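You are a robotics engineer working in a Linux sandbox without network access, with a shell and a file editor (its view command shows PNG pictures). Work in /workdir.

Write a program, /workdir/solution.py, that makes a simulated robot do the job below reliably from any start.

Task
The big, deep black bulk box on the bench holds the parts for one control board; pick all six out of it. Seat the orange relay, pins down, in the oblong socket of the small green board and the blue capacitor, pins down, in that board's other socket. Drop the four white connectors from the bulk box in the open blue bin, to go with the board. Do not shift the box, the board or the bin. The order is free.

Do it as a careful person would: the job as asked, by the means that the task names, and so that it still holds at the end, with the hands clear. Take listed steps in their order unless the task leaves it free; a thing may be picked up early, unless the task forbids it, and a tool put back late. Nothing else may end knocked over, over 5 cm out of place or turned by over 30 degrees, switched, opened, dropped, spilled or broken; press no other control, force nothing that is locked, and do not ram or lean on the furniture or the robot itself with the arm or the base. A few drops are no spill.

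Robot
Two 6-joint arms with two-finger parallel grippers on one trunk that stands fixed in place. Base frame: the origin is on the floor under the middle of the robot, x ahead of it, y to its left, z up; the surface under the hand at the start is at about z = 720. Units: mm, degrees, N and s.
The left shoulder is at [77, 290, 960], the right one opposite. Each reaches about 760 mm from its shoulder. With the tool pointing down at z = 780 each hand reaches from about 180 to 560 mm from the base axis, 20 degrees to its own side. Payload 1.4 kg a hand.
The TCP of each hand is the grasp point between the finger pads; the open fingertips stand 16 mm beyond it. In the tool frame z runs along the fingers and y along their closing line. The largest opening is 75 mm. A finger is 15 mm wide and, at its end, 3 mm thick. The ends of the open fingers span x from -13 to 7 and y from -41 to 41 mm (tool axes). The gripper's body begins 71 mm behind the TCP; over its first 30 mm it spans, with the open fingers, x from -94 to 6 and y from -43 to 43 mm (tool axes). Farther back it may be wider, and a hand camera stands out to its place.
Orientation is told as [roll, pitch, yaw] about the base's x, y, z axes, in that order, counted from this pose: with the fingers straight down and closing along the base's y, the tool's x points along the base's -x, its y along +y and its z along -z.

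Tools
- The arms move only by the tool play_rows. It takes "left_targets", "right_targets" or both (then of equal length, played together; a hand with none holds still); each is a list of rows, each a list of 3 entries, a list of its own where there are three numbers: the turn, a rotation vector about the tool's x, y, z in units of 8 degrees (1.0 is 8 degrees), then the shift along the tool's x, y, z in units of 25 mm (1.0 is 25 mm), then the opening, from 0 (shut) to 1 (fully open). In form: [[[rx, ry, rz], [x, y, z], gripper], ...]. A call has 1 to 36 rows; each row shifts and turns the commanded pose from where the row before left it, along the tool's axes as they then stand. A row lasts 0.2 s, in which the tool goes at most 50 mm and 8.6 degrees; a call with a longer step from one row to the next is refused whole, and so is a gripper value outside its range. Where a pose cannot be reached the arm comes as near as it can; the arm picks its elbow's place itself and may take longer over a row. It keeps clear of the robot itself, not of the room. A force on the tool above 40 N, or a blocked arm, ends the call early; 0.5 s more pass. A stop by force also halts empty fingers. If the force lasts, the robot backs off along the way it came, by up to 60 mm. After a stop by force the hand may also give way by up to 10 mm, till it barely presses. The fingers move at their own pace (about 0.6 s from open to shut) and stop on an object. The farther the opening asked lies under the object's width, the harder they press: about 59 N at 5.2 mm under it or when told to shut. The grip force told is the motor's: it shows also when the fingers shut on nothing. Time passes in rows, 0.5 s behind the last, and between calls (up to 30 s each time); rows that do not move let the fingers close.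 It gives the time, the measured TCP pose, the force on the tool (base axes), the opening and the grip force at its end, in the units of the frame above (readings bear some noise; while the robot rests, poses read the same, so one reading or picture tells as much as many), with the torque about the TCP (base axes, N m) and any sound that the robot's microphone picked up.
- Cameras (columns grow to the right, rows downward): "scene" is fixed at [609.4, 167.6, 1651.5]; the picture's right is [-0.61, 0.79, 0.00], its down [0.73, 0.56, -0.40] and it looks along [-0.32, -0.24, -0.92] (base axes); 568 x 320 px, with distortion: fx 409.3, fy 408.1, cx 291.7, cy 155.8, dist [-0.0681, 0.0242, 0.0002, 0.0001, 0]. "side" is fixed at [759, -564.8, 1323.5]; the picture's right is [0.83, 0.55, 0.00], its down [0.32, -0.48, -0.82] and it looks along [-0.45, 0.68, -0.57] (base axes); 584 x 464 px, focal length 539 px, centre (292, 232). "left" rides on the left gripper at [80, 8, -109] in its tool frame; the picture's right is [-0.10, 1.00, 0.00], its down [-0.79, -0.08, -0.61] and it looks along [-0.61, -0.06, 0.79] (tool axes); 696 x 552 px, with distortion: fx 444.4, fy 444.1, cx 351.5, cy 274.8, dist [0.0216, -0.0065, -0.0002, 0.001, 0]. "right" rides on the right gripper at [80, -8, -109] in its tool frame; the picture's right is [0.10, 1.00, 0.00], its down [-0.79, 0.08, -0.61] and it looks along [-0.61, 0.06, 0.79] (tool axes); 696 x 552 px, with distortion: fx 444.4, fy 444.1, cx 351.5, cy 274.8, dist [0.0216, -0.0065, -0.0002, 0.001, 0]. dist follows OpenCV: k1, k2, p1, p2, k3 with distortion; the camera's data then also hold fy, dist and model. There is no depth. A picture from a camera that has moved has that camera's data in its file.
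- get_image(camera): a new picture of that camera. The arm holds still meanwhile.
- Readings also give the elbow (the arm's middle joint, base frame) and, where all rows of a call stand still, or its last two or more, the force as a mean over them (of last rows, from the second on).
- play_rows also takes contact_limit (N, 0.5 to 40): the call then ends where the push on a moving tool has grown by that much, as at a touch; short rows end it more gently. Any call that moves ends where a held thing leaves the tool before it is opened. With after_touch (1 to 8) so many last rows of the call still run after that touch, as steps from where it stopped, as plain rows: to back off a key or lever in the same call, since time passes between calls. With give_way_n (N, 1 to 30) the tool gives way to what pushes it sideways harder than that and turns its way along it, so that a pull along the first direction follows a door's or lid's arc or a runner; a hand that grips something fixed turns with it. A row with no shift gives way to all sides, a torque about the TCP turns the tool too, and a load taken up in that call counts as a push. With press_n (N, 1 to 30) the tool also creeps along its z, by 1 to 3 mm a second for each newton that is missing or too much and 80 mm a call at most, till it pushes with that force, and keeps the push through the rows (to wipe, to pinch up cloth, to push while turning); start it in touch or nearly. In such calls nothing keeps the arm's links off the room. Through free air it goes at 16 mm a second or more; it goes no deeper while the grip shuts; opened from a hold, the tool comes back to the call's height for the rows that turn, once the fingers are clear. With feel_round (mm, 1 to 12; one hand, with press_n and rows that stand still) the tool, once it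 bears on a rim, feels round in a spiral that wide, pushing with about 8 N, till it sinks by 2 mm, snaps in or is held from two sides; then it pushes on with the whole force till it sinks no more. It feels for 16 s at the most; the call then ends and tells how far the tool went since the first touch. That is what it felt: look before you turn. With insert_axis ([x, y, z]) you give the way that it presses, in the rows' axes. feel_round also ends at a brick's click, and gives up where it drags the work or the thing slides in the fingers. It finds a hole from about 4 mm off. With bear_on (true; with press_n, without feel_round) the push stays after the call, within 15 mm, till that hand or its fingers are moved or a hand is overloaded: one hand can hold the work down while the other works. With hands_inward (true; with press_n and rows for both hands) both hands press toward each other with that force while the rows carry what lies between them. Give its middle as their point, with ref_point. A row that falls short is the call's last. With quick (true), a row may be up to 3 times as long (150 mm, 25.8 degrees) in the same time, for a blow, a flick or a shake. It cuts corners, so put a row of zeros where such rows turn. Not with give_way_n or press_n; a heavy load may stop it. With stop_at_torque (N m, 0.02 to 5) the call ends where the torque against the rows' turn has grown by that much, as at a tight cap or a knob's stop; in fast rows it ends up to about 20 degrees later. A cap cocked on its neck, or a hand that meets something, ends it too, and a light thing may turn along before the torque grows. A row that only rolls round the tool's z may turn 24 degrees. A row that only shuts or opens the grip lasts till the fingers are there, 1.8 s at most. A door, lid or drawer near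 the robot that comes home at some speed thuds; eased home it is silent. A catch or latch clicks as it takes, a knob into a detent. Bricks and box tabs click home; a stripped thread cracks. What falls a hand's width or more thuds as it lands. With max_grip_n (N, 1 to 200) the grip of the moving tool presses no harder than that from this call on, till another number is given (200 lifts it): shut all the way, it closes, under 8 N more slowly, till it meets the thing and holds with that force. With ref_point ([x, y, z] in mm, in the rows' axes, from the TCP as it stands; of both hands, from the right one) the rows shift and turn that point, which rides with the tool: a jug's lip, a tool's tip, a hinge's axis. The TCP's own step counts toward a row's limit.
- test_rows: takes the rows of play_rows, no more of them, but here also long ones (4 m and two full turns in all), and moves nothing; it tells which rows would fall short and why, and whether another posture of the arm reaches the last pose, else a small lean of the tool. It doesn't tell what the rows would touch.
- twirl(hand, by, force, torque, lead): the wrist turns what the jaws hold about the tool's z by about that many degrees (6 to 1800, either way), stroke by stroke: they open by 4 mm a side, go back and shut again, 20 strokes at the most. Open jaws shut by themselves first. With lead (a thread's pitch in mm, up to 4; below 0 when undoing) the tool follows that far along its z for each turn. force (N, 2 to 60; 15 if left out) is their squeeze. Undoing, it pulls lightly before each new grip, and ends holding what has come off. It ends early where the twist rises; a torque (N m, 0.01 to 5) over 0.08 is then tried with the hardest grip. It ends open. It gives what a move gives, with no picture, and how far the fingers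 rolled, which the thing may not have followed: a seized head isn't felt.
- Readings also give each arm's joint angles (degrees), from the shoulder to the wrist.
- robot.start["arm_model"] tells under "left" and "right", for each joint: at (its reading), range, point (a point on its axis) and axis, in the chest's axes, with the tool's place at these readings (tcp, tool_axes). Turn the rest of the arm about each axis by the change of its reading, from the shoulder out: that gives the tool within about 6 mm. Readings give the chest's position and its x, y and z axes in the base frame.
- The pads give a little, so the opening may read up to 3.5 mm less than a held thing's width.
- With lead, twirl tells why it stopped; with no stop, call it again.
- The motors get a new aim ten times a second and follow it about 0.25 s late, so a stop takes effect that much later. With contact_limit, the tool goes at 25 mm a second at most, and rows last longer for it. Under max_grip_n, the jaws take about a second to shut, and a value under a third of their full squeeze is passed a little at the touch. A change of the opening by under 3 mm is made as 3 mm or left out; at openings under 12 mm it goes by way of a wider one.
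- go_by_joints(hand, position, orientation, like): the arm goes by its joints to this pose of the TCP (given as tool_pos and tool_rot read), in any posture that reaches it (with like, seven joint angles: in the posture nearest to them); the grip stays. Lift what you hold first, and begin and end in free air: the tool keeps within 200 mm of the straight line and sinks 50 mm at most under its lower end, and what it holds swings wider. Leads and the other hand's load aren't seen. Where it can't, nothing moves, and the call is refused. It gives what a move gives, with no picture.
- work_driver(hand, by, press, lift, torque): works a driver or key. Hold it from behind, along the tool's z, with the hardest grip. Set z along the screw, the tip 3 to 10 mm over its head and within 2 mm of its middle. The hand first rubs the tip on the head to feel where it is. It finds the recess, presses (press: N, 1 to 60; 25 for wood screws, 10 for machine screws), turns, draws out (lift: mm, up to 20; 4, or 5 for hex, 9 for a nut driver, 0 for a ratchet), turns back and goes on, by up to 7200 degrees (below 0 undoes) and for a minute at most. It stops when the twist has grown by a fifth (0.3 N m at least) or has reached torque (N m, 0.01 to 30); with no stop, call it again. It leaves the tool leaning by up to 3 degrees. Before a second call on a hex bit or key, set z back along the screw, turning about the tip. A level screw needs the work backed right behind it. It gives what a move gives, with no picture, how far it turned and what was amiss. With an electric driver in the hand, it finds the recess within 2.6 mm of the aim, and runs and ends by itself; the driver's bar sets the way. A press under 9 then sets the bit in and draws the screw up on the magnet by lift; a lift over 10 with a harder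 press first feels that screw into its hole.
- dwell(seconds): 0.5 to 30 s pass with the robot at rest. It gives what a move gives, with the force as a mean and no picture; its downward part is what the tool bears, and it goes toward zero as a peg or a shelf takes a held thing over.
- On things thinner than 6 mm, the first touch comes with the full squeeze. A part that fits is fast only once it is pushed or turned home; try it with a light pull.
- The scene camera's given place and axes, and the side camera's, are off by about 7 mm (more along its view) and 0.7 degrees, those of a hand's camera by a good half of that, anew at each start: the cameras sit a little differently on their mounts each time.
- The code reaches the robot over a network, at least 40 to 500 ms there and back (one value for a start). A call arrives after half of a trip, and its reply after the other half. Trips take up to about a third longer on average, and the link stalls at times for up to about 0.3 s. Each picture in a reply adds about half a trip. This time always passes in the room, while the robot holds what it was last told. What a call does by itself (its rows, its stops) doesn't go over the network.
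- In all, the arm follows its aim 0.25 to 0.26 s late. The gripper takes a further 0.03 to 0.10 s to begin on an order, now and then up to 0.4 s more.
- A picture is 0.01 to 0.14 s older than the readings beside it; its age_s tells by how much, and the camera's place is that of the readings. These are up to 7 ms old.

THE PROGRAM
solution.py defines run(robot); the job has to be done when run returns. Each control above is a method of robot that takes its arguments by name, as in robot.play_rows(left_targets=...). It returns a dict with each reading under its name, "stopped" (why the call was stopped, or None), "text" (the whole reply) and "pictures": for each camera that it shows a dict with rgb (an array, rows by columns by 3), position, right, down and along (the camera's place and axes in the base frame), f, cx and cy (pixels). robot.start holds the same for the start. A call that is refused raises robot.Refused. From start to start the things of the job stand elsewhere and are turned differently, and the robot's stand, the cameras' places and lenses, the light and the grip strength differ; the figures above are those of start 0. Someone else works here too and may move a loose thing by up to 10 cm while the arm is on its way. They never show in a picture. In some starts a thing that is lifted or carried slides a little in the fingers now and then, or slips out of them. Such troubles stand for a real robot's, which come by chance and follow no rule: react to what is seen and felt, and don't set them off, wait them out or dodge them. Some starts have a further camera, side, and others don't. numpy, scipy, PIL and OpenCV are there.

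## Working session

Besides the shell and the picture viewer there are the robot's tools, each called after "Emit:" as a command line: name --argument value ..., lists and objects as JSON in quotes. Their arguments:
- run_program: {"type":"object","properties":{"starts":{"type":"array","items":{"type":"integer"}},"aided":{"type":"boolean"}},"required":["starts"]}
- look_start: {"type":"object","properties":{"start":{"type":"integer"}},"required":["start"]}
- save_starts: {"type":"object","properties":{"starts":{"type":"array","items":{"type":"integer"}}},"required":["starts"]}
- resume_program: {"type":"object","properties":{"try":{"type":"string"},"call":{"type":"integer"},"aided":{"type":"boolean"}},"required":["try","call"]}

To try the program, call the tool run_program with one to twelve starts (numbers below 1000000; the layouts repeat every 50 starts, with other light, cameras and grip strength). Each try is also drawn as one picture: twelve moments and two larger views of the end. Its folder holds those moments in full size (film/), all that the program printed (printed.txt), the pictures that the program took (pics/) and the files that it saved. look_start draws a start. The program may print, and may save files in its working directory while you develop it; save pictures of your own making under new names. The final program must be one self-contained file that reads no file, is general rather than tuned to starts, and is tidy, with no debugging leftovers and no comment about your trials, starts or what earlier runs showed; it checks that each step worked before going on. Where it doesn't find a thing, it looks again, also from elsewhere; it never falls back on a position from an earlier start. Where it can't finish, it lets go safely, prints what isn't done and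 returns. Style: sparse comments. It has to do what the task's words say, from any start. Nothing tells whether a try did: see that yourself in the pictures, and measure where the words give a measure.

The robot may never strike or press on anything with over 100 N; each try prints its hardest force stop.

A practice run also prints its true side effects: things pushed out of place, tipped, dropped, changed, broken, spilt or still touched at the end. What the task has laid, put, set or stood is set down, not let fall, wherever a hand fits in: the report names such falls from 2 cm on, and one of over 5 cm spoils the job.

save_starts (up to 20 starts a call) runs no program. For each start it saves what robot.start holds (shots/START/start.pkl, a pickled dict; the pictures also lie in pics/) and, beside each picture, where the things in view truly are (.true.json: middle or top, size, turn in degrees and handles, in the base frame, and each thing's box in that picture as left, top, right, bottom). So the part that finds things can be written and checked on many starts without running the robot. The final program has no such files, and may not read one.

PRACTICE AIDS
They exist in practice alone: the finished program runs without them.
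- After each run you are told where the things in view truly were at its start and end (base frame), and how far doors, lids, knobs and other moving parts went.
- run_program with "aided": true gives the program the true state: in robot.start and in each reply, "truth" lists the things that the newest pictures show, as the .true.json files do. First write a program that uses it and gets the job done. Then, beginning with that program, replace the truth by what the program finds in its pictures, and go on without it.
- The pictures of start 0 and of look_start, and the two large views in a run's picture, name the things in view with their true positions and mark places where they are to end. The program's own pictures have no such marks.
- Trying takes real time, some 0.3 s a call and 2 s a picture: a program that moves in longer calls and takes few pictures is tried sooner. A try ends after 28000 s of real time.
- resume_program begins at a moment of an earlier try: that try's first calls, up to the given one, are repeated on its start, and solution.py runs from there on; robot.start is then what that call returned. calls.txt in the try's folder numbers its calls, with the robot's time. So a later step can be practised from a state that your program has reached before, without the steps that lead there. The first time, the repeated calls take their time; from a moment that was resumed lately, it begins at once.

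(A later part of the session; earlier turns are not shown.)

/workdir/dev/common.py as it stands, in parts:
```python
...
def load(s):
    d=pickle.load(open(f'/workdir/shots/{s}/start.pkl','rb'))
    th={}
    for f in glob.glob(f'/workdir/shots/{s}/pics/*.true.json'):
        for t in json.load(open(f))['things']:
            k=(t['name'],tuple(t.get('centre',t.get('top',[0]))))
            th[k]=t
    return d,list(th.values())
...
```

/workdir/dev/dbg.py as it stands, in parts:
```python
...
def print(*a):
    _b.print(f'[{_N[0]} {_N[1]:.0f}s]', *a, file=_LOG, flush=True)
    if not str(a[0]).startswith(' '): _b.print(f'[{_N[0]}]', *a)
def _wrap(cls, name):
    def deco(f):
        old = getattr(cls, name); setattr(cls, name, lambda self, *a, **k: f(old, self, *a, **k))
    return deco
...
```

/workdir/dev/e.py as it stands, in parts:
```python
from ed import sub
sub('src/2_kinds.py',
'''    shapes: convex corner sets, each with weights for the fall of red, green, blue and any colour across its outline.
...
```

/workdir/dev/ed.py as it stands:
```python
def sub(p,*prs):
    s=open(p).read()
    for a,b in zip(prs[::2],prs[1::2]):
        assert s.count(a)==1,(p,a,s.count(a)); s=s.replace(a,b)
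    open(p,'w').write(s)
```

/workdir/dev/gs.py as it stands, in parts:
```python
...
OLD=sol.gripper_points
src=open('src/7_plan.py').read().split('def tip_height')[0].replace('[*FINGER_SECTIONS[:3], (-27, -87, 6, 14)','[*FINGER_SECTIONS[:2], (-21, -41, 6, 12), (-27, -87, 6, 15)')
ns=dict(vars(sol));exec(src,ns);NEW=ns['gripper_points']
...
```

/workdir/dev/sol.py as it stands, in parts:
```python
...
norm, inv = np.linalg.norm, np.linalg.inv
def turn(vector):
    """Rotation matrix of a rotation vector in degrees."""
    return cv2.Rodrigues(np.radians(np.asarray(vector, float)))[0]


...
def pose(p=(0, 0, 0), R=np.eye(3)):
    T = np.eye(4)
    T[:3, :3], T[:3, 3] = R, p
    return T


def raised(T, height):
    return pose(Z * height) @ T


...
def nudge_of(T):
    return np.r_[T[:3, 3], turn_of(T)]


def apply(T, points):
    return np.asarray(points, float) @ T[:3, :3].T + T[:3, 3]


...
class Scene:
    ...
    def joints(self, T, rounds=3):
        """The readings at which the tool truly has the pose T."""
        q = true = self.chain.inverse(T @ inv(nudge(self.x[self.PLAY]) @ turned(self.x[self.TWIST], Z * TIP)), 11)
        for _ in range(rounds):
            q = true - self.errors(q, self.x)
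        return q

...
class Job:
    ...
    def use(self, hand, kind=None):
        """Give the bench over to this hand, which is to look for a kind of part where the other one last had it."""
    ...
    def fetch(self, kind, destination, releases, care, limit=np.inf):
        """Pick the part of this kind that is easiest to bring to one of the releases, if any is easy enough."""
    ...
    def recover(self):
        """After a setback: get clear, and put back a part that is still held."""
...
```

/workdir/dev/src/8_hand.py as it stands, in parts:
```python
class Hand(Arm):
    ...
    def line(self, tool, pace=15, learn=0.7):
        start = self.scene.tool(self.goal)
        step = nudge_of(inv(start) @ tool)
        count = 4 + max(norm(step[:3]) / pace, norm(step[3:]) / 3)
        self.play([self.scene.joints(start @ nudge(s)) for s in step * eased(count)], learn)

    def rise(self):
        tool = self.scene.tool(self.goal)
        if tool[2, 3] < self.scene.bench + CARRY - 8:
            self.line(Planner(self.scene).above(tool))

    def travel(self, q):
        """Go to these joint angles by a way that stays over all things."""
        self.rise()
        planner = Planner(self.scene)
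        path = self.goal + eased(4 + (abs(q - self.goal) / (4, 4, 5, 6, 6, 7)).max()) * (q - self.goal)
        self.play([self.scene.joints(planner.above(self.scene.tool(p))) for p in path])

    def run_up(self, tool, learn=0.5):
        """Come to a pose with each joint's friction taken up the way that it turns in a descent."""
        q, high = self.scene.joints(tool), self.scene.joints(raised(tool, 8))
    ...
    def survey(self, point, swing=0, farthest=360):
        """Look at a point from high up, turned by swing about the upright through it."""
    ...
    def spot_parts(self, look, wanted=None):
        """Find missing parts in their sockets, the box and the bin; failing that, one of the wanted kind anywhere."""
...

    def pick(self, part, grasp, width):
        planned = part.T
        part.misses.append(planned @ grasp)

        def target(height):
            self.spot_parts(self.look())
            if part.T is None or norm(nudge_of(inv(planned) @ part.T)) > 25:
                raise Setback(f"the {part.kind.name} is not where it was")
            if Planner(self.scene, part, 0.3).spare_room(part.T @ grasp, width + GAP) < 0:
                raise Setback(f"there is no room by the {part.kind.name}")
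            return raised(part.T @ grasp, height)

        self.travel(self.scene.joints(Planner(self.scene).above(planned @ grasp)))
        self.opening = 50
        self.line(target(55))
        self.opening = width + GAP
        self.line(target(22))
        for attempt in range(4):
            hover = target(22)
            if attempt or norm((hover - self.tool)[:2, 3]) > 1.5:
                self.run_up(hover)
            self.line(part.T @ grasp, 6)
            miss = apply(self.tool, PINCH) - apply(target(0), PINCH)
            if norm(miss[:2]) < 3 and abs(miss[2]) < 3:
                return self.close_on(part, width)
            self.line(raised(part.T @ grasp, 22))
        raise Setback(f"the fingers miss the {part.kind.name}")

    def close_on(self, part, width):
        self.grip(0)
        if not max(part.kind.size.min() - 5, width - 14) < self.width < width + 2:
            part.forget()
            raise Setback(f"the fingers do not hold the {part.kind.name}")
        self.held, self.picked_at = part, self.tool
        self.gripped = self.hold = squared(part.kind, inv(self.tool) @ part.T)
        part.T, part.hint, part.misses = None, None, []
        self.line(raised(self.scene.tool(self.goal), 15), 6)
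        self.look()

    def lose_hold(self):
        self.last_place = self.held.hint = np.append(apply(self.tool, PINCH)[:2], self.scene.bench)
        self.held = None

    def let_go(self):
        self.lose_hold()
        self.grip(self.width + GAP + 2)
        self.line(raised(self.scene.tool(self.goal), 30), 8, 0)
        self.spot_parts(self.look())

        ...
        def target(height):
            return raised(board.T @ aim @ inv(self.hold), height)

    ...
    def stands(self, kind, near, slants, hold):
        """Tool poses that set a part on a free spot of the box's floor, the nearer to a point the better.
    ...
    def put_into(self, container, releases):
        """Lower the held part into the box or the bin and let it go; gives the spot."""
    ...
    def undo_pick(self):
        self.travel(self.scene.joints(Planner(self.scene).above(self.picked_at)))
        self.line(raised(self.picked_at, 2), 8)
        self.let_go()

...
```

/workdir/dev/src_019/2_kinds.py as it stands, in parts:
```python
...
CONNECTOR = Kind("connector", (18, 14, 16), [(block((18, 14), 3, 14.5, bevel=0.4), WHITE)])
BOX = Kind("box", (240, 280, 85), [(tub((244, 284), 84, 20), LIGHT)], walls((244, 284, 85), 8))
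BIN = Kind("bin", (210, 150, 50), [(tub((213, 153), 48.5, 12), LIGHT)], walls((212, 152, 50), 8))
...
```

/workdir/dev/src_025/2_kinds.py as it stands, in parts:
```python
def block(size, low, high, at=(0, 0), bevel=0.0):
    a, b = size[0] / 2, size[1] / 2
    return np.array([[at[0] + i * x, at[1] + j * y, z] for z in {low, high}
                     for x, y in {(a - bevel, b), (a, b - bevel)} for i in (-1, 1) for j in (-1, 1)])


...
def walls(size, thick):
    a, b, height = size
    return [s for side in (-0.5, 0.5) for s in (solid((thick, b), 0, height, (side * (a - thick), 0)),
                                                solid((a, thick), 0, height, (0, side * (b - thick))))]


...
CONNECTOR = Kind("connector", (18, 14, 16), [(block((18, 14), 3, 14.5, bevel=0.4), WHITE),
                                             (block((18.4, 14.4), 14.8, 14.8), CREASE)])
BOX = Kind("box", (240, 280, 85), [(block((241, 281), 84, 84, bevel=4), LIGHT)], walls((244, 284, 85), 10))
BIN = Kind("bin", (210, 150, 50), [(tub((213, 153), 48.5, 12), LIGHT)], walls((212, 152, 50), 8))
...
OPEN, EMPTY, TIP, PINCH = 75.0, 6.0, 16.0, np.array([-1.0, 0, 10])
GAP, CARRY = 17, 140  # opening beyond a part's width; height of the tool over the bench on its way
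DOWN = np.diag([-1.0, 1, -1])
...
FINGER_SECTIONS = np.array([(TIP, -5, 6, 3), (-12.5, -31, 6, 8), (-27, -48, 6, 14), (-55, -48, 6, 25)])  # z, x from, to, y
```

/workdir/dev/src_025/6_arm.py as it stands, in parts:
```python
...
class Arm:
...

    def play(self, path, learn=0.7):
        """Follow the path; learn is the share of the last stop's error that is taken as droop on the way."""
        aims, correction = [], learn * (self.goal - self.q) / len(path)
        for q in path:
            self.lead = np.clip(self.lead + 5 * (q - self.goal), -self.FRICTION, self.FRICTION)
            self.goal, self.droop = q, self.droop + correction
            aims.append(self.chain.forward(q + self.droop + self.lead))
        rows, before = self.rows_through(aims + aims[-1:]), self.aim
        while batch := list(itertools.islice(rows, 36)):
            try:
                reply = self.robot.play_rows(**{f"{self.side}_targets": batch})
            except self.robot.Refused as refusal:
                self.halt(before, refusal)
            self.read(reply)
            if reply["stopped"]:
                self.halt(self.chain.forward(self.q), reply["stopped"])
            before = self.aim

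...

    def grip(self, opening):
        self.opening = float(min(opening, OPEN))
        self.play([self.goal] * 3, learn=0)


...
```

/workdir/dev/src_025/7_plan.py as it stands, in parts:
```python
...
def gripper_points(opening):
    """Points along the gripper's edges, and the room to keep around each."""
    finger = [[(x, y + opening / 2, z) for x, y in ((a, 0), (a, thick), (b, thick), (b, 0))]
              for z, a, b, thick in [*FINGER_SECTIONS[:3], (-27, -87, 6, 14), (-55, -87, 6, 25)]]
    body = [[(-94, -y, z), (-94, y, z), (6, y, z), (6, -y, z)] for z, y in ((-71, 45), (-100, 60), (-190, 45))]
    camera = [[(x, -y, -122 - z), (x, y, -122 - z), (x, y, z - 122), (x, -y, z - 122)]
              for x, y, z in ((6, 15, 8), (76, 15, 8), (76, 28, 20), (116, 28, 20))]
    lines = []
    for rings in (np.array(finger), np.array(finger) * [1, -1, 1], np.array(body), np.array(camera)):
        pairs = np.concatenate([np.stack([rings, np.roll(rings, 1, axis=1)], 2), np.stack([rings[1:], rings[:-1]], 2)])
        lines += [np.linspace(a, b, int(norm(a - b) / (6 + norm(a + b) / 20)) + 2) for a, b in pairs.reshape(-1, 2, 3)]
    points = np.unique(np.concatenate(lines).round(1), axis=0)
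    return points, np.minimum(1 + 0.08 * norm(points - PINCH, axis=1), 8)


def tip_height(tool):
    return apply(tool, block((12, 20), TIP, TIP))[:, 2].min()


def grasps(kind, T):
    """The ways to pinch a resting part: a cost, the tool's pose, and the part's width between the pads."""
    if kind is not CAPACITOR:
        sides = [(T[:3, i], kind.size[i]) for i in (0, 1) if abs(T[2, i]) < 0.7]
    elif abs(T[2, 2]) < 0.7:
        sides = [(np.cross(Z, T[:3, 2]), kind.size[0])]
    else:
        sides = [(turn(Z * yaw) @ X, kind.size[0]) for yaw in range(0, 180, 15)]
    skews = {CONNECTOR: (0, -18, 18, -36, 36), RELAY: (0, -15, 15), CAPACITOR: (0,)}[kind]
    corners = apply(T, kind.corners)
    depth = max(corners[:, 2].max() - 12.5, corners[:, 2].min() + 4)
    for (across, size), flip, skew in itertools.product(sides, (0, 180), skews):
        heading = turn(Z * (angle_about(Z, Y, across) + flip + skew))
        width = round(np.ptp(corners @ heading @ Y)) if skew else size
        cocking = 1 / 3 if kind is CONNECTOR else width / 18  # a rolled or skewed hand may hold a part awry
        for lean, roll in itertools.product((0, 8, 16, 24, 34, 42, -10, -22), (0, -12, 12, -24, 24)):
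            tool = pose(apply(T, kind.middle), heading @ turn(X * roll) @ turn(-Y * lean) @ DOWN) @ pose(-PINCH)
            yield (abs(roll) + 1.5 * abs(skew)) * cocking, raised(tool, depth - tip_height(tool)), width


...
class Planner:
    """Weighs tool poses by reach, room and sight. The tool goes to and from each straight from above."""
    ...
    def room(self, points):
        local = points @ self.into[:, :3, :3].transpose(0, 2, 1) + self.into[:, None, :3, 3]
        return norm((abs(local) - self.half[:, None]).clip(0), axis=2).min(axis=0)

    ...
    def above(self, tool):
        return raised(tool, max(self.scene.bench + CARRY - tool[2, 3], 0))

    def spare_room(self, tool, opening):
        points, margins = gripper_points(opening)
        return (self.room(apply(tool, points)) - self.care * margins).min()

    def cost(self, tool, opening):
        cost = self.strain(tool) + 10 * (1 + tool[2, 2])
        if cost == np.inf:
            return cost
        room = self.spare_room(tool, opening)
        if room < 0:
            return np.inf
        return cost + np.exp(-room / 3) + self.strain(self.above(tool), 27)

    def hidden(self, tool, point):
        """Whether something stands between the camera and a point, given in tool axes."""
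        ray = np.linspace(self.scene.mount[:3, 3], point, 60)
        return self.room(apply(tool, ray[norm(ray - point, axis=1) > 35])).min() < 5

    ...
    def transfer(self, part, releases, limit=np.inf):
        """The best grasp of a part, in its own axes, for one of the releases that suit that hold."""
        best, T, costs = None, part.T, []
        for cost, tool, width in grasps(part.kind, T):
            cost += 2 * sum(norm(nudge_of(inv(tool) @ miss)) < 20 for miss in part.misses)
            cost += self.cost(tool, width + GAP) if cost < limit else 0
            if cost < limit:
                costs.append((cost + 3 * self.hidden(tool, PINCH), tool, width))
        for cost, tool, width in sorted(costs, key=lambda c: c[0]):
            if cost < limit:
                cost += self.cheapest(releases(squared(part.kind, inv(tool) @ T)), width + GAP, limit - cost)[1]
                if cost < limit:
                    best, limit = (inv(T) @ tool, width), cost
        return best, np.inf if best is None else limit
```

```bash
cd /workdir/dev; cat ed.py; python - <<'EOF'
from ed import sub
sub('src/2_kinds.py', 'walls((244, 284, 85), 10)', 'walls((244, 284, 85), 8)')
sub('src/6_arm.py', 'def play(self, path, learn=0.7):', 'def play(self, path, learn=0.7, **options):',
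    'play_rows(**{f"{self.side}_targets": batch})', 'play_rows(**{f"{self.side}_targets": batch}, **options)',
    'def grip(self, opening):', 'def grip(self, opening, force=200):',
    'self.play([self.goal] * 3, learn=0)', 'self.play([self.goal] * 3, learn=0, max_grip_n=force)')
sub('src/7_plan.py', '[*FINGER_SECTIONS[:3], (-27, -87, 6, 14), (-55, -87, 6, 25)]', '[*FINGER_SECTIONS[:2], (-21, -41, 6, 12), (-27, -87, 6, 15), (-55, -87, 6, 26)]',
'''def tip_height(tool):
    return apply(tool, block((12, 20), TIP, TIP))[:, 2].min()
''', '''def tip_height(tool, opening=14):
    return apply(tool, block((12, opening + 6), TIP, TIP))[:, 2].min()
''',
'''def grasps(kind, T):
    """The ways to pinch a resting part: a cost, the tool's pose, and the part's width between the pads."""''',
'''def grasps(kind, T, gaps):
    """The ways to pinch a resting part: a cost, the tool's pose, the part's width between the pads, and the opening."""''',
'''    depth = max(corners[:, 2].max() - 12.5, corners[:, 2].min() + 4)
''', '''    floor = corners[:, 2].min()
    depth = max(corners[:, 2].max() - 12.5, floor + 4)
''',
'''(0, -12, 12, -24, 24)):
            tool = pose(apply(T, kind.middle), heading @ turn(X * roll) @ turn(-Y * lean) @ DOWN) @ pose(-PINCH)
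            yield (abs(roll) + 1.5 * abs(skew)) * cocking, raised(tool, depth - tip_height(tool)), width
''', '''range(-24, 25, 6)):
            tool = pose(apply(T, kind.middle), heading @ turn(X * roll)) @ pose(3 * Z, turn(-Y * lean) @ DOWN) @ pose(-PINCH)
            for gap in gaps:
                lift = max(depth - tip_height(tool), floor + 1.5 - tip_height(tool, width + gap))
                yield (abs(roll) + 1.5 * abs(skew)) * cocking + (GAP - gap) / 2, raised(tool, lift), width, width + gap
''',
'''    def cost(self, tool, opening):''', '''    def roomiest(self, tool, opening):
        """The tool pose, or one a little aside if that has more room."""
        options = [pose((x, y, 0)) @ tool for x in (0, -10, 10) for y in (0, -10, 10)]
        return max(options, key=lambda option: min(round(self.spare_room(option, opening)), 8))

    def cost(self, tool, opening):''',
'''        for cost, tool, width in grasps(part.kind, T):
            cost += 2 * sum(norm(nudge_of(inv(tool) @ miss)) < 20 for miss in part.misses)
            cost += self.cost(tool, width + GAP) if cost < limit else 0
            if cost < limit:
                costs.append((cost + 3 * self.hidden(tool, PINCH), tool, width))
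        for cost, tool, width in sorted(costs, key=lambda c: c[0]):''',
'''        for cost, tool, width, opening in grasps(part.kind, T, (GAP, round(5 + 6 * self.care))):
            cost += 2 * sum(norm(nudge_of(inv(tool) @ miss)) < 20 for miss in part.misses)
            cost += self.cost(tool, opening) if cost < limit else 0
            if cost < limit:
                costs.append((cost + 3 * self.hidden(tool, PINCH), tool, width, opening))
        for cost, tool, width, opening in sorted(costs, key=lambda c: c[0]):''',
'(inv(T) @ tool, width), cost', '(inv(T) @ tool, width, opening), cost')
sub('src/8_hand.py', '''        tool = self.scene.tool(self.goal)
        if tool[2, 3] < self.scene.bench + CARRY - 8:
            self.line(Planner(self.scene).above(tool))
''', '''        tool, planner = self.scene.tool(self.goal), Planner(self.scene)
        if tool[2, 3] < self.scene.bench + CARRY - 8:
            self.line(planner.above(planner.roomiest(raised(tool, 8), round(self.width))))
''',
'def pick(self, part, grasp, width):', 'def pick(self, part, grasp, width, opening):',
'spare_room(part.T @ grasp, width + GAP)', 'spare_room(part.T @ grasp, opening)',
'''        self.travel(self.scene.joints(Planner(self.scene).above(planned @ grasp)))
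        self.opening = 50
        self.line(target(55))
        self.opening = width + GAP
        self.line(target(22))
''', '''        self.rise()
        self.opening = 55
        self.travel(self.scene.joints(Planner(self.scene).above(planned @ grasp)))
        entry, self.opening = target(55), opening
        self.line(Planner(self.scene).roomiest(entry, opening))
        self.line(target(22))
''',
'''        self.grip(0)
''', '''        self.grip(0, 6)
        self.grip(0, 20 if part.kind is CONNECTOR else 200)
''',
'''    def let_go(self):
        self.lose_hold()
        self.grip(self.width + GAP + 2)''', '''    def let_go(self, gap=GAP):
        self.lose_hold()
        self.grip(self.width + gap + 2)''',
'''        self.line(raised(self.picked_at, 2), 8)
        self.let_go()''', '''        self.line(raised(self.picked_at, 2), 8)
        self.let_go(6)''')
EOF
cat >> dbg.py <<'EOF'
@_wrap(Hand, 'pick')
def _(old, self, part, grasp, width, opening):
    self._g = grasp; T = part.T @ grasp
    self._d = f"{self.side[0]} {part.kind.name[:3]} up{part.T[2,2]:.0f} w{width:.0f} gap{opening-width:.0f} roll{np.degrees(np.arcsin(T[2,1])):.0f} lean{np.degrees(np.arctan2(-T[2,0],-T[2,2])):.0f}"
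    print(' pick', self._d)
    old(self, part, grasp, width, opening)
@_wrap(Hand, 'close_on')
def _(old, self, part, width):
    m = apply(self.tool, PINCH) - apply(part.T @ self._g, PINCH); y = self.tool[:3, 1]
    self._m = np.array([np.cross(y, Z) @ m, y[:2] @ m[:2], m[2]])
    try: old(self, part, width)
    finally: print(' closed', self._d, 'miss', self._m, 'width', self.width)
EOF
cat > tg.py <<'EOF'


# ---- development: forced grasps ----
_grasps = grasps; _F = [None]
def grasps(kind, T, gaps):
    for g in _grasps(kind, T, gaps):
        y = g[1][:3, 1]; roll = abs(np.degrees(np.arcsin(y[2]))); h = y * (1, 1, 0) / norm(y[:2])
        i = np.argmax(abs(h @ T[:3, :2])); skew = np.degrees(np.arccos(min(abs(h @ T[:3, i]), 1)))
        if abs(roll - _F[0][0]) < 2 and abs(skew - _F[0][1]) < 4 and i == _F[0][2] and g[3] - g[2] < 12: yield g
def _truth(h):
    r = h.robot.get_image(camera='scene')['truth']
    return np.array([[*t['centre'][:2], t['yaw'], t['tilt']] for t in r if t['name'] == 'white connector']), np.array([[*t['centre'][:2], t['yaw']] for t in r if t['name'] == 'black bulk box'])[0]
@_wrap(Job, 'work')
def _(old, self):
    rng = np.random.default_rng(int(abs(self.right.robot.start['right_tool_pos'][0]) * 10))
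    for k, f in enumerate([(18, 0, 0), (24, 0, 1), (24, 0, 0), (0, 18, 0), (0, 18, 1), (0, 36, 0), (0, 36, 1), (12, 18, 0), (12, 18, 1), (18, 18, 1), (24, 18, 1), (12, 36, 0), (12, 36, 1)]):
        _F[0] = f; hand = self.left if rng.uniform() < .6 else self.right; hand._d = hand._m = None
        try:
            self.use(hand, CONNECTOR); hand.spot_parts(hand.survey(hand.scene.box.middle))
            if self.fetch(CONNECTOR, hand.scene.box, self.stands(CONNECTOR, self.UPRIGHT), 1):
                w = hand.width
                hand.put_into(hand.scene.box, self.stands(CONNECTOR, self.UPRIGHT))
                c, b = _truth(hand); print('OK', f, hand._d, hand._m, w, 'tilts', c[:, 3].astype(int), 'box', b.astype(int))
            else: print('noplan', f)
        except Setback:
            w = hand.width; self.recover(); c, b = _truth(hand); print('FAIL', f, hand._d, hand._m, w, 'tilts', c[:, 3].astype(int), 'box', b.astype(int))
EOF
bash build.sh dbg.py tg.py; python - <<'EOF'
import json
for s in range(50):
    print(s,[t['centre'][:2] for t in json.load(open(f'/workdir/shots/{s}/pics/000_scene.true.json'))['things'] if t['name']=='black bulk box'][0],end='; ')
EOF
```

```text
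def sub(p,*prs):
    s=open(p).read()
    for a,b in zip(prs[::2],prs[1::2]):
        assert s.count(a)==1,(p,a,s.count(a)); s=s.replace(a,b)
    open(p,'w').write(s)
0 [380.0, 110.0]; 1 [380.0, 110.0]; 2 [380.0, 110.0]; 3 [430.0, 110.0]; 4 [330.0, 60.0]; 5 [330.0, 160.0]; 6 [430.0, 110.0]; 7 [330.0, 110.0]; 8 [380.0, 160.0]; 9 [380.0, 110.0]; 10 [380.0, 110.0]; 11 [330.0, 160.0]; 12 [380.0, 110.0]; 13 [380.0, 60.0]; 14 [430.0, 110.0]; 15 [380.0, 110.0]; 16 [430.0, 110.0]; 17 [430.0, 60.0]; 18 [430.0, 160.0]; 19 [380.0, 60.0]; 20 [330.0, 160.0]; 21 [430.0, 110.0]; 22 [380.0, 110.0]; 23 [380.0, 110.0]; 24 [380.0, 110.0]; 25 [330.0, 160.0]; 26 [430.0, 160.0]; 27 [380.0, 110.0]; 28 [330.0, 60.0]; 29 [380.0, 60.0]; 30 [330.0, 110.0]; 31 [330.0, 160.0]; 32 [380.0, 160.0]; 33 [330.0, 110.0]; 34 [380.0, 110.0]; 35 [380.0, 110.0]; 36 [380.0, 60.0]; 37 [380.0, 60.0]; 38 [430.0, 110.0]; 39 [380.0, 160.0]; 40 [380.0, 160.0]; 41 [330.0, 160.0]; 42 [380.0, 160.0]; 43 [330.0, 110.0]; 44 [380.0, 60.0]; 45 [430.0, 110.0]; 46 [330.0, 110.0]; 47 [380.0, 110.0]; 48 [430.0, 160.0]; 49 [430.0, 110.0]; 
```

Emit:
run_program --starts '[0,7,10]' --aided true

```text
start 0: the program ran to its end; ended at 648 s after 361 calls; force stops 0; side effects: none; picture: runs/034_start0/film.png
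truly, at the start (base frame, mm): orange relay middle [360.0, 55.0, 736.0], turned -90.0 degrees; green board relay socket top [333.0, -103.0, 728.0], turned -129.0 degrees; blue capacitor middle [420.0, 55.0, 738.0], turned -90.0 degrees; green board capacitor socket top [296.0, -150.0, 728.0], turned -129.0 degrees; white connector middle [420.0, 150.0, 732.0], turned -70.0 degrees; blue parts bin middle [595.0, -40.0, 745.0], turned -90.0 degrees; white connector middle [425.0, 110.0, 732.0], turned -20.0 degrees; white connector middle [365.0, 150.0, 732.0], turned -90.0 degrees; white connector middle [360.0, 110.0, 732.0], turned -45.0 degrees; black bulk box middle [380.0, 110.0, 762.0], turned 0.0 degrees; green control board middle [302.0, -123.0, 727.0], turned -129.0 degrees; board brush middle [560.0, 130.0, 736.0], turned 0.0 degrees; parts scale tare button middle [554.0, 235.0, 739.0], slid to -0.0 (shut 0.0, open 2.0); sponge middle [580.0, -210.0, 736.0]; flux remover spray button middle [670.0, 135.0, 862.0], slid to -0.0 (shut 0.0, open 3.0); flux remover can middle [670.0, 135.0, 785.0], turned -90.0 degrees
truly, at the end (base frame, mm): orange relay middle [360.0, 55.0, 736.0], turned -90.0 degrees; green board relay socket top [333.0, -103.0, 728.0], turned -129.0 degrees; blue capacitor middle [420.0, 55.0, 738.0], turned -90.0 degrees; green board capacitor socket top [296.0, -150.0, 728.0], turned -129.0 degrees; white connector middle [402.0, 86.0, 732.0], turned -20.0 degrees; blue parts bin middle [595.0, -40.0, 745.0], turned -90.0 degrees; white connector middle [330.0, 134.0, 732.0], turned 41.0 degrees; white connector middle [331.0, 83.0, 732.0], turned -40.0 degrees; white connector middle [374.0, 138.0, 732.0], turned -20.0 degrees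; black bulk box middle [380.0, 110.0, 762.0], turned 0.0 degrees; board brush middle [560.0, 130.0, 736.0], turned 0.0 degrees; parts scale tare button middle [554.0, 235.0, 739.0], slid to -0.0 (shut 0.0, open 2.0); flux remover spray button middle [670.0, 135.0, 862.0], slid to -0.0 (shut 0.0, open 3.0); green control board middle [302.0, -123.0, 727.0], turned -129.0 degrees; flux remover can middle [670.0, 135.0, 785.0], turned -90.0 degrees; blue wiping cloth middle [482.0, -592.0, 801.0], its own corners [[359.0, -466.0, 801.0], [355.0, -705.0, 802.0], [596.0, -712.0, 801.0], [601.0, -473.0, 801.0]], 100% lying open
truly, parts that move: parts scale tare button slides from 0 (shut) to 2 (open) mm: -0 at the start, -0 to -0 on the way, -0 at the end; flux remover spray button slides from 0 (shut) to 3 (open) mm: -0 at the start, -0 to -0 on the way, -0 at the end
[32] OK (18, 0, 0) r con up1 w18 gap11 roll18 lean8 [-0.0  0.2 -0.1] 18.9 tilts [ 0  0  0  0] box [ 380  110    0]
[60] OK (24, 0, 1) l con up1 w14 gap11 roll-24 lean8 [-1.6 -0.1 -0.7] 14.0 tilts [ 0  0  0  0] box [ 380  110    0]
[86] OK (24, 0, 0) l con up1 w18 gap11 roll24 lean-0 [-1.1 -0.7 -0.1] 18.9 tilts [ 0  0  0  0] box [ 380  110    0]
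[112] OK (0, 18, 0) l con up1 w21 gap11 roll-0 lean-0 [-0.5 -0.9  0.0] 20.5 tilts [ 0  0  0  0] box [ 380  110    0]
[139] OK (0, 18, 1) r con up1 w19 gap11 roll0 lean16 [-0.2 -0.1 -0.1] 14.0 tilts [ 0  0  0  0] box [ 380  110    0]
[167] OK (0, 36, 0) l con up1 w23 gap11 roll0 lean-0 [-0.2  0.4  0.5] 21.9 tilts [ 0  0  0  0] box [ 380  110    0]
[194] OK (0, 36, 1) l con up1 w22 gap11 roll0 lean0 [-0.7  0.1  0.3] 21.1 tilts [ 0  0  0  0] box [ 380  110    0]
[220] OK (12, 18, 0) l con up1 w21 gap11 roll-12 lean-0 [ 0.9  1.1 -0.5] 17.8 tilts [ 0  0  0  0] box [ 380  110    0]
[252] OK (12, 18, 1) l con up1 w19 gap11 roll-12 lean0 [-0.4  0.1 -0.1] 14.0 tilts [ 0  0  0  0] box [ 380  110    0]
[283] OK (18, 18, 1) l con up1 w19 gap11 roll-18 lean0 [-0.1  0.2  0.8] 14.0 tilts [ 0  0  0  0] box [ 380  110    0]
[310] OK (24, 18, 1) r con up1 w19 gap11 roll24 lean8 [-0.5 -0.2  1.6] 15.1 tilts [ 0  0  0  0] box [ 380  110    0]
[342] OK (12, 36, 0) l con up1 w23 gap11 roll12 lean-0 [-1.0  1.6  0.5] 23.2 tilts [ 0  0  0  0] box [ 380  110    0]
[357] REPLY stopped in row 4 (left hand): the held thing left the tool; the commanded pose is now the measured one []
[357] Setback: stopped in row 4 (left hand): the held thing left the tool; the commanded pose is now the measured one
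[361] FAIL (12, 36, 1) l con up1 w22 gap11 roll12 lean-0 [-0.8 -1.7  0.6] 0.0 tilts [ 0  0  0  0] box [ 380  110    0]
[361] real 992 cpu 72 sim 648 pics 135

start 7: the program ran to its end; ended at 604 s after 356 calls; force stops 0; side effects: none; picture: runs/034_start7/film.png
truly, at the start (base frame, mm): orange relay middle [310.0, 55.0, 736.0], turned -90.0 degrees; green board relay socket top [318.0, -149.0, 728.0], turned 151.0 degrees; blue capacitor middle [370.0, 55.0, 738.0], turned -90.0 degrees; green board capacitor socket top [265.0, -119.0, 728.0], turned 151.0 degrees; white connector middle [370.0, 150.0, 732.0], turned -70.0 degrees; blue parts bin middle [545.0, -40.0, 745.0], turned -90.0 degrees; white connector middle [375.0, 110.0, 732.0], turned -20.0 degrees; white connector middle [315.0, 150.0, 732.0], turned -90.0 degrees; white connector middle [310.0, 110.0, 732.0], turned -45.0 degrees; green control board middle [293.0, -121.0, 727.0], turned 151.0 degrees; black bulk box middle [330.0, 110.0, 762.0], turned 0.0 degrees; sponge middle [530.0, -210.0, 736.0]; board brush middle [510.0, 130.0, 736.0], turned 0.0 degrees; flux remover spray button middle [620.0, 135.0, 862.0], slid to -0.0 (shut 0.0, open 3.0); parts scale tare button middle [504.0, 235.0, 739.0], slid to -0.0 (shut 0.0, open 2.0); flux remover can middle [620.0, 135.0, 785.0], turned -90.0 degrees
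truly, at the end (base frame, mm): orange relay middle [310.0, 55.0, 736.0], turned -90.0 degrees; green board relay socket top [318.0, -149.0, 728.0], turned 151.0 degrees; blue capacitor middle [370.0, 55.0, 738.0], turned -90.0 degrees; green board capacitor socket top [265.0, -119.0, 728.0], turned 151.0 degrees; white connector middle [382.0, 108.0, 732.0], turned 157.0 degrees; blue parts bin middle [545.0, -40.0, 745.0], turned -90.0 degrees; white connector middle [281.0, 88.0, 732.0], turned 120.0 degrees; white connector middle [278.0, 133.0, 732.0], turned -171.0 degrees; white connector middle [334.0, 90.0, 732.0], turned 28.0 degrees; black bulk box middle [330.0, 110.0, 762.0], turned 0.0 degrees; board brush middle [510.0, 130.0, 736.0], turned 0.0 degrees; green control board middle [293.0, -121.0, 727.0], turned 151.0 degrees; parts scale tare button middle [504.0, 235.0, 739.0], slid to -0.0 (shut 0.0, open 2.0); flux remover can middle [620.0, 135.0, 785.0], turned -90.0 degrees; blue wiping cloth middle [432.0, -592.0, 801.0], its own corners [[310.0, -466.0, 801.0], [305.0, -705.0, 802.0], [547.0, -712.0, 801.0], [551.0, -473.0, 801.0]], 100% lying open; flux remover spray button middle [620.0, 135.0, 862.0], slid to -0.0 (shut 0.0, open 3.0)
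truly, parts that move: flux remover spray button slides from 0 (shut) to 3 (open) mm: -0 at the start, -0 to -0 on the way, -0 at the end; parts scale tare button slides from 0 (shut) to 2 (open) mm: -0 at the start, -0 to -0 on the way, -0 at the end; top cabinet drawer slides from 0 (shut) to 420 (open) mm: 0 at the start, 0 to 0 on the way, 0 at the end
[33] OK (18, 0, 0) l con up1 w18 gap11 roll18 lean-0 [-0.4  0.7  0.2] 17.8 tilts [ 0  0  0  0] box [ 330  110    0]
[63] OK (24, 0, 1) r con up1 w14 gap11 roll-24 lean8 [-1.6 -1.2  1.4] 15.2 tilts [ 0  0  0  0] box [ 330  110    0]
[90] OK (24, 0, 0) r con up1 w18 gap11 roll24 lean-10 [ 0.6 -1.4  0.5] 17.5 tilts [ 0  0  0  0] box [ 330  110    0]
[118] OK (0, 18, 0) l con up1 w21 gap11 roll-0 lean0 [-1.8 -0.2 -0.9] 20.5 tilts [ 0  0  0  0] box [ 330  110    0]
[145] OK (0, 18, 1) l con up1 w19 gap11 roll0 lean-0 [-1.4  0.5  0.1] 14.0 tilts [ 0  0  0  0] box [ 330  110    0]
[172] OK (0, 36, 0) l con up1 w23 gap11 roll0 lean0 [ 0.7 -1.0  1.1] 21.8 tilts [ 0  0  0  0] box [ 330  110    0]
[190] REPLY stopped in row 4 (left hand): the held thing left the tool; the commanded pose is now the measured one ['heard: thud']
[190] Setback: stopped in row 4 (left hand): the held thing left the tool; the commanded pose is now the measured one
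[193] FAIL (0, 36, 1) l con up1 w22 gap11 roll0 lean-0 [-1.7  0.9  1.0] 0.0 tilts [ 0  0  0  0] box [ 330  110    0]
[220] OK (12, 18, 0) r con up1 w21 gap11 roll12 lean-0 [ 1.5 -2.9  0.1] 17.5 tilts [ 0  0  0  0] box [ 330  110    0]
[248] OK (12, 18, 1) r con up1 w19 gap11 roll12 lean-10 [-1.4 -2.7 -0.4] 14.2 tilts [ 0  0  0  0] box [ 330  110    0]
[274] OK (18, 18, 1) r con up1 w19 gap11 roll-18 lean-10 [ 0.6  0.9  1.3] 13.8 tilts [ 0  0  0  0] box [ 330  110    0]
[301] OK (24, 18, 1) l con up1 w19 gap11 roll-24 lean-0 [-1.1 -0.7  0.7] 15.2 tilts [ 0  0  0  0] box [ 330  110    0]
[329] OK (12, 36, 0) r con up1 w23 gap11 roll12 lean-10 [ 0.2  1.4  1.7] 22.8 tilts [ 0  0  0  0] box [ 330  110    0]
[356] OK (12, 36, 1) l con up1 w22 gap11 roll-12 lean0 [-1.3  0.8 -0.5] 13.8 tilts [ 0  0  0  0] box [ 330  110    0]
[356] real 958 cpu 57 sim 603 pics 131

start 10: the program ran to its end; ended at 633 s after 345 calls; force stops 0; side effects: none; picture: runs/034_start10/film.png
truly, at the start (base frame, mm): orange relay middle [360.0, 55.0, 736.0], turned -90.0 degrees; green board relay socket top [415.0, -122.0, 728.0], turned -168.0 degrees; blue capacitor middle [420.0, 55.0, 738.0], turned -90.0 degrees; green board capacitor socket top [356.0, -134.0, 728.0], turned -168.0 degrees; white connector middle [420.0, 150.0, 732.0], turned -70.0 degrees; blue parts bin middle [595.0, -40.0, 745.0], turned -90.0 degrees; white connector middle [425.0, 110.0, 732.0], turned -20.0 degrees; white connector middle [365.0, 150.0, 732.0], turned -90.0 degrees; white connector middle [360.0, 110.0, 732.0], turned -45.0 degrees; green control board middle [378.0, -117.0, 727.0], turned -168.0 degrees; black bulk box middle [380.0, 110.0, 762.0], turned 0.0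 degrees; sponge middle [580.0, -210.0, 736.0]; board brush middle [560.0, 130.0, 736.0], turned 0.0 degrees; parts scale tare button middle [554.0, 235.0, 739.0], slid to -0.0 (shut 0.0, open 2.0)
truly, at the end (base frame, mm): orange relay middle [359.0, 54.0, 736.0], turned -90.0 degrees; green board relay socket top [415.0, -122.0, 728.0], turned -168.0 degrees; blue capacitor middle [419.0, 54.0, 738.0], turned -90.0 degrees; green board capacitor socket top [356.0, -134.0, 728.0], turned -168.0 degrees; white connector middle [329.0, 137.0, 732.0], turned 38.0 degrees; blue parts bin middle [595.0, -40.0, 745.0], turned -90.0 degrees; white connector middle [375.0, 128.0, 731.0], turned -127.0 degrees; white connector middle [378.0, 88.0, 732.0], turned -86.0 degrees; white connector middle [329.0, 83.0, 732.0], turned 119.0 degrees; black bulk box middle [379.0, 109.0, 762.0], turned 0.0 degrees; board brush middle [560.0, 130.0, 736.0], turned 0.0 degrees; parts scale tare button middle [554.0, 235.0, 739.0], slid to -0.0 (shut 0.0, open 2.0); green control board middle [378.0, -117.0, 727.0], turned -168.0 degrees; flux remover can middle [670.0, 135.0, 785.0], turned -90.0 degrees; flux remover spray button middle [670.0, 135.0, 862.0], slid to -0.0 (shut 0.0, open 3.0); parts scale middle [640.0, 290.0, 729.0], turned -90.0 degrees
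truly, parts that move: parts scale tare button slides from 0 (shut) to 2 (open) mm: -0 at the start, -0 to -0 on the way, -0 at the end; top cabinet drawer slides from 0 (shut) to 420 (open) mm: 0 at the start, 0 to 0 on the way, 0 at the end; flux remover spray button slides from 0 (shut) to 3 (open) mm: -0 at the start, -0 to -0 on the way, -0 at the end
[31] OK (18, 0, 0) l con up1 w18 gap11 roll18 lean-0 [-0.9 -1.0 -0.1] 17.6 tilts [ 0  0  0  0] box [ 380  110    0]
[58] OK (24, 0, 1) l con up1 w14 gap11 roll24 lean8 [-2.4  0.2 -0.1] 15.1 tilts [ 0  0  0  0] box [ 380  110    0]
[75] Setback: the fingers do not hold the connector
[79] FAIL (24, 0, 0) r con up1 w18 gap11 roll24 lean-0 [-1.1 -0.8 -0.0] 20.2 tilts [ 0  0  0  0] box [ 380  110    0]
[105] OK (0, 18, 0) l con up1 w21 gap11 roll0 lean0 [-2.0  2.5 -0.7] 20.5 tilts [ 0  0  0  0] box [ 380  110    0]
[132] OK (0, 18, 1) l con up1 w19 gap11 roll-0 lean0 [ 0.1 -0.5  1.8] 14.0 tilts [ 0  0  0  0] box [ 380  110    0]
[150] REPLY stopped in row 10 (left hand): the held thing left the tool; the commanded pose is now the measured one ['heard: thud']
[150] Setback: stopped in row 10 (left hand): the held thing left the tool; the commanded pose is now the measured one
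[153] Setback: the connector slipped out
[156] FAIL (0, 36, 0) l con up1 w23 gap11 roll0 lean0 [-0.7  0.5  0.8] 10.4 tilts [   0  171    0    0] box [ 380  110    0]
[182] OK (0, 36, 1) l con up1 w22 gap11 roll0 lean0 [ 1.4  1.1  0.4] 20.9 tilts [   0  171    0    0] box [ 379  109    0]
[210] OK (12, 18, 0) r con up1 w21 gap11 roll12 lean8 [-0.1 -0.5  0.6] 17.6 tilts [   0  171    0    0] box [ 379  109    0]
[238] OK (12, 18, 1) l con up1 w19 gap11 roll-12 lean-0 [-0.2 -1.3 -0.1] 14.0 tilts [   0  171    0    0] box [ 379  109    0]
[265] OK (18, 18, 1) r con up1 w19 gap11 roll18 lean8 [ 0.0 -1.1  0.1] 13.7 tilts [   0  171    0    0] box [ 379  109    0]
[293] OK (24, 18, 1) l con up1 w19 gap11 roll-24 lean0 [-0.5  0.2  0.6] 14.0 tilts [   0  171    0    0] box [ 379  109    0]
[319] OK (12, 36, 0) l con up1 w23 gap11 roll12 lean-0 [-1.1  0.6  0.7] 22.0 tilts [   0  171    0    0] box [ 379  109    0]
[345] OK (12, 36, 1) l con up1 w23 gap11 roll12 lean-0 [ 0.5 -0.4  1.7] 14.0 tilts [   0  171    0    0] box [ 379  109    0]
[345] real 965 cpu 67 sim 632 pics 127
```

```bash
cd /workdir/dev; python - <<'EOF'
from ed import sub
sub('src/8_hand.py','self.grip(0, 20 if part.kind is CONNECTOR else 200)','self.grip(0)')
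sub('tg.py','[(18, 0, 0), (24, 0, 1), (24, 0, 0), (0, 18, 0), (0, 18, 1), (0, 36, 0), (0, 36, 1), (12, 18, 0), (12, 18, 1), (18, 18, 1), (24, 18, 1), (12, 36, 0), (12, 36, 1)]',
 '[(24, 0, 1), (24, 0, 0), (0, 36, 0), (0, 36, 1), (18, 18, 0), (24, 18, 1), (12, 36, 0), (12, 36, 1), (24, 0, 1), (24, 0, 0), (0, 36, 0), (0, 36, 1), (24, 18, 0), (18, 36, 1)]',
 "'tilts', c[:, 3].astype(int), 'box', b.astype(int))\n            else", "int(c[:, 3].max()), *b.astype(int))\n            else")
EOF
bash build.sh dbg.py tg.py
```

```text
(no output)
```

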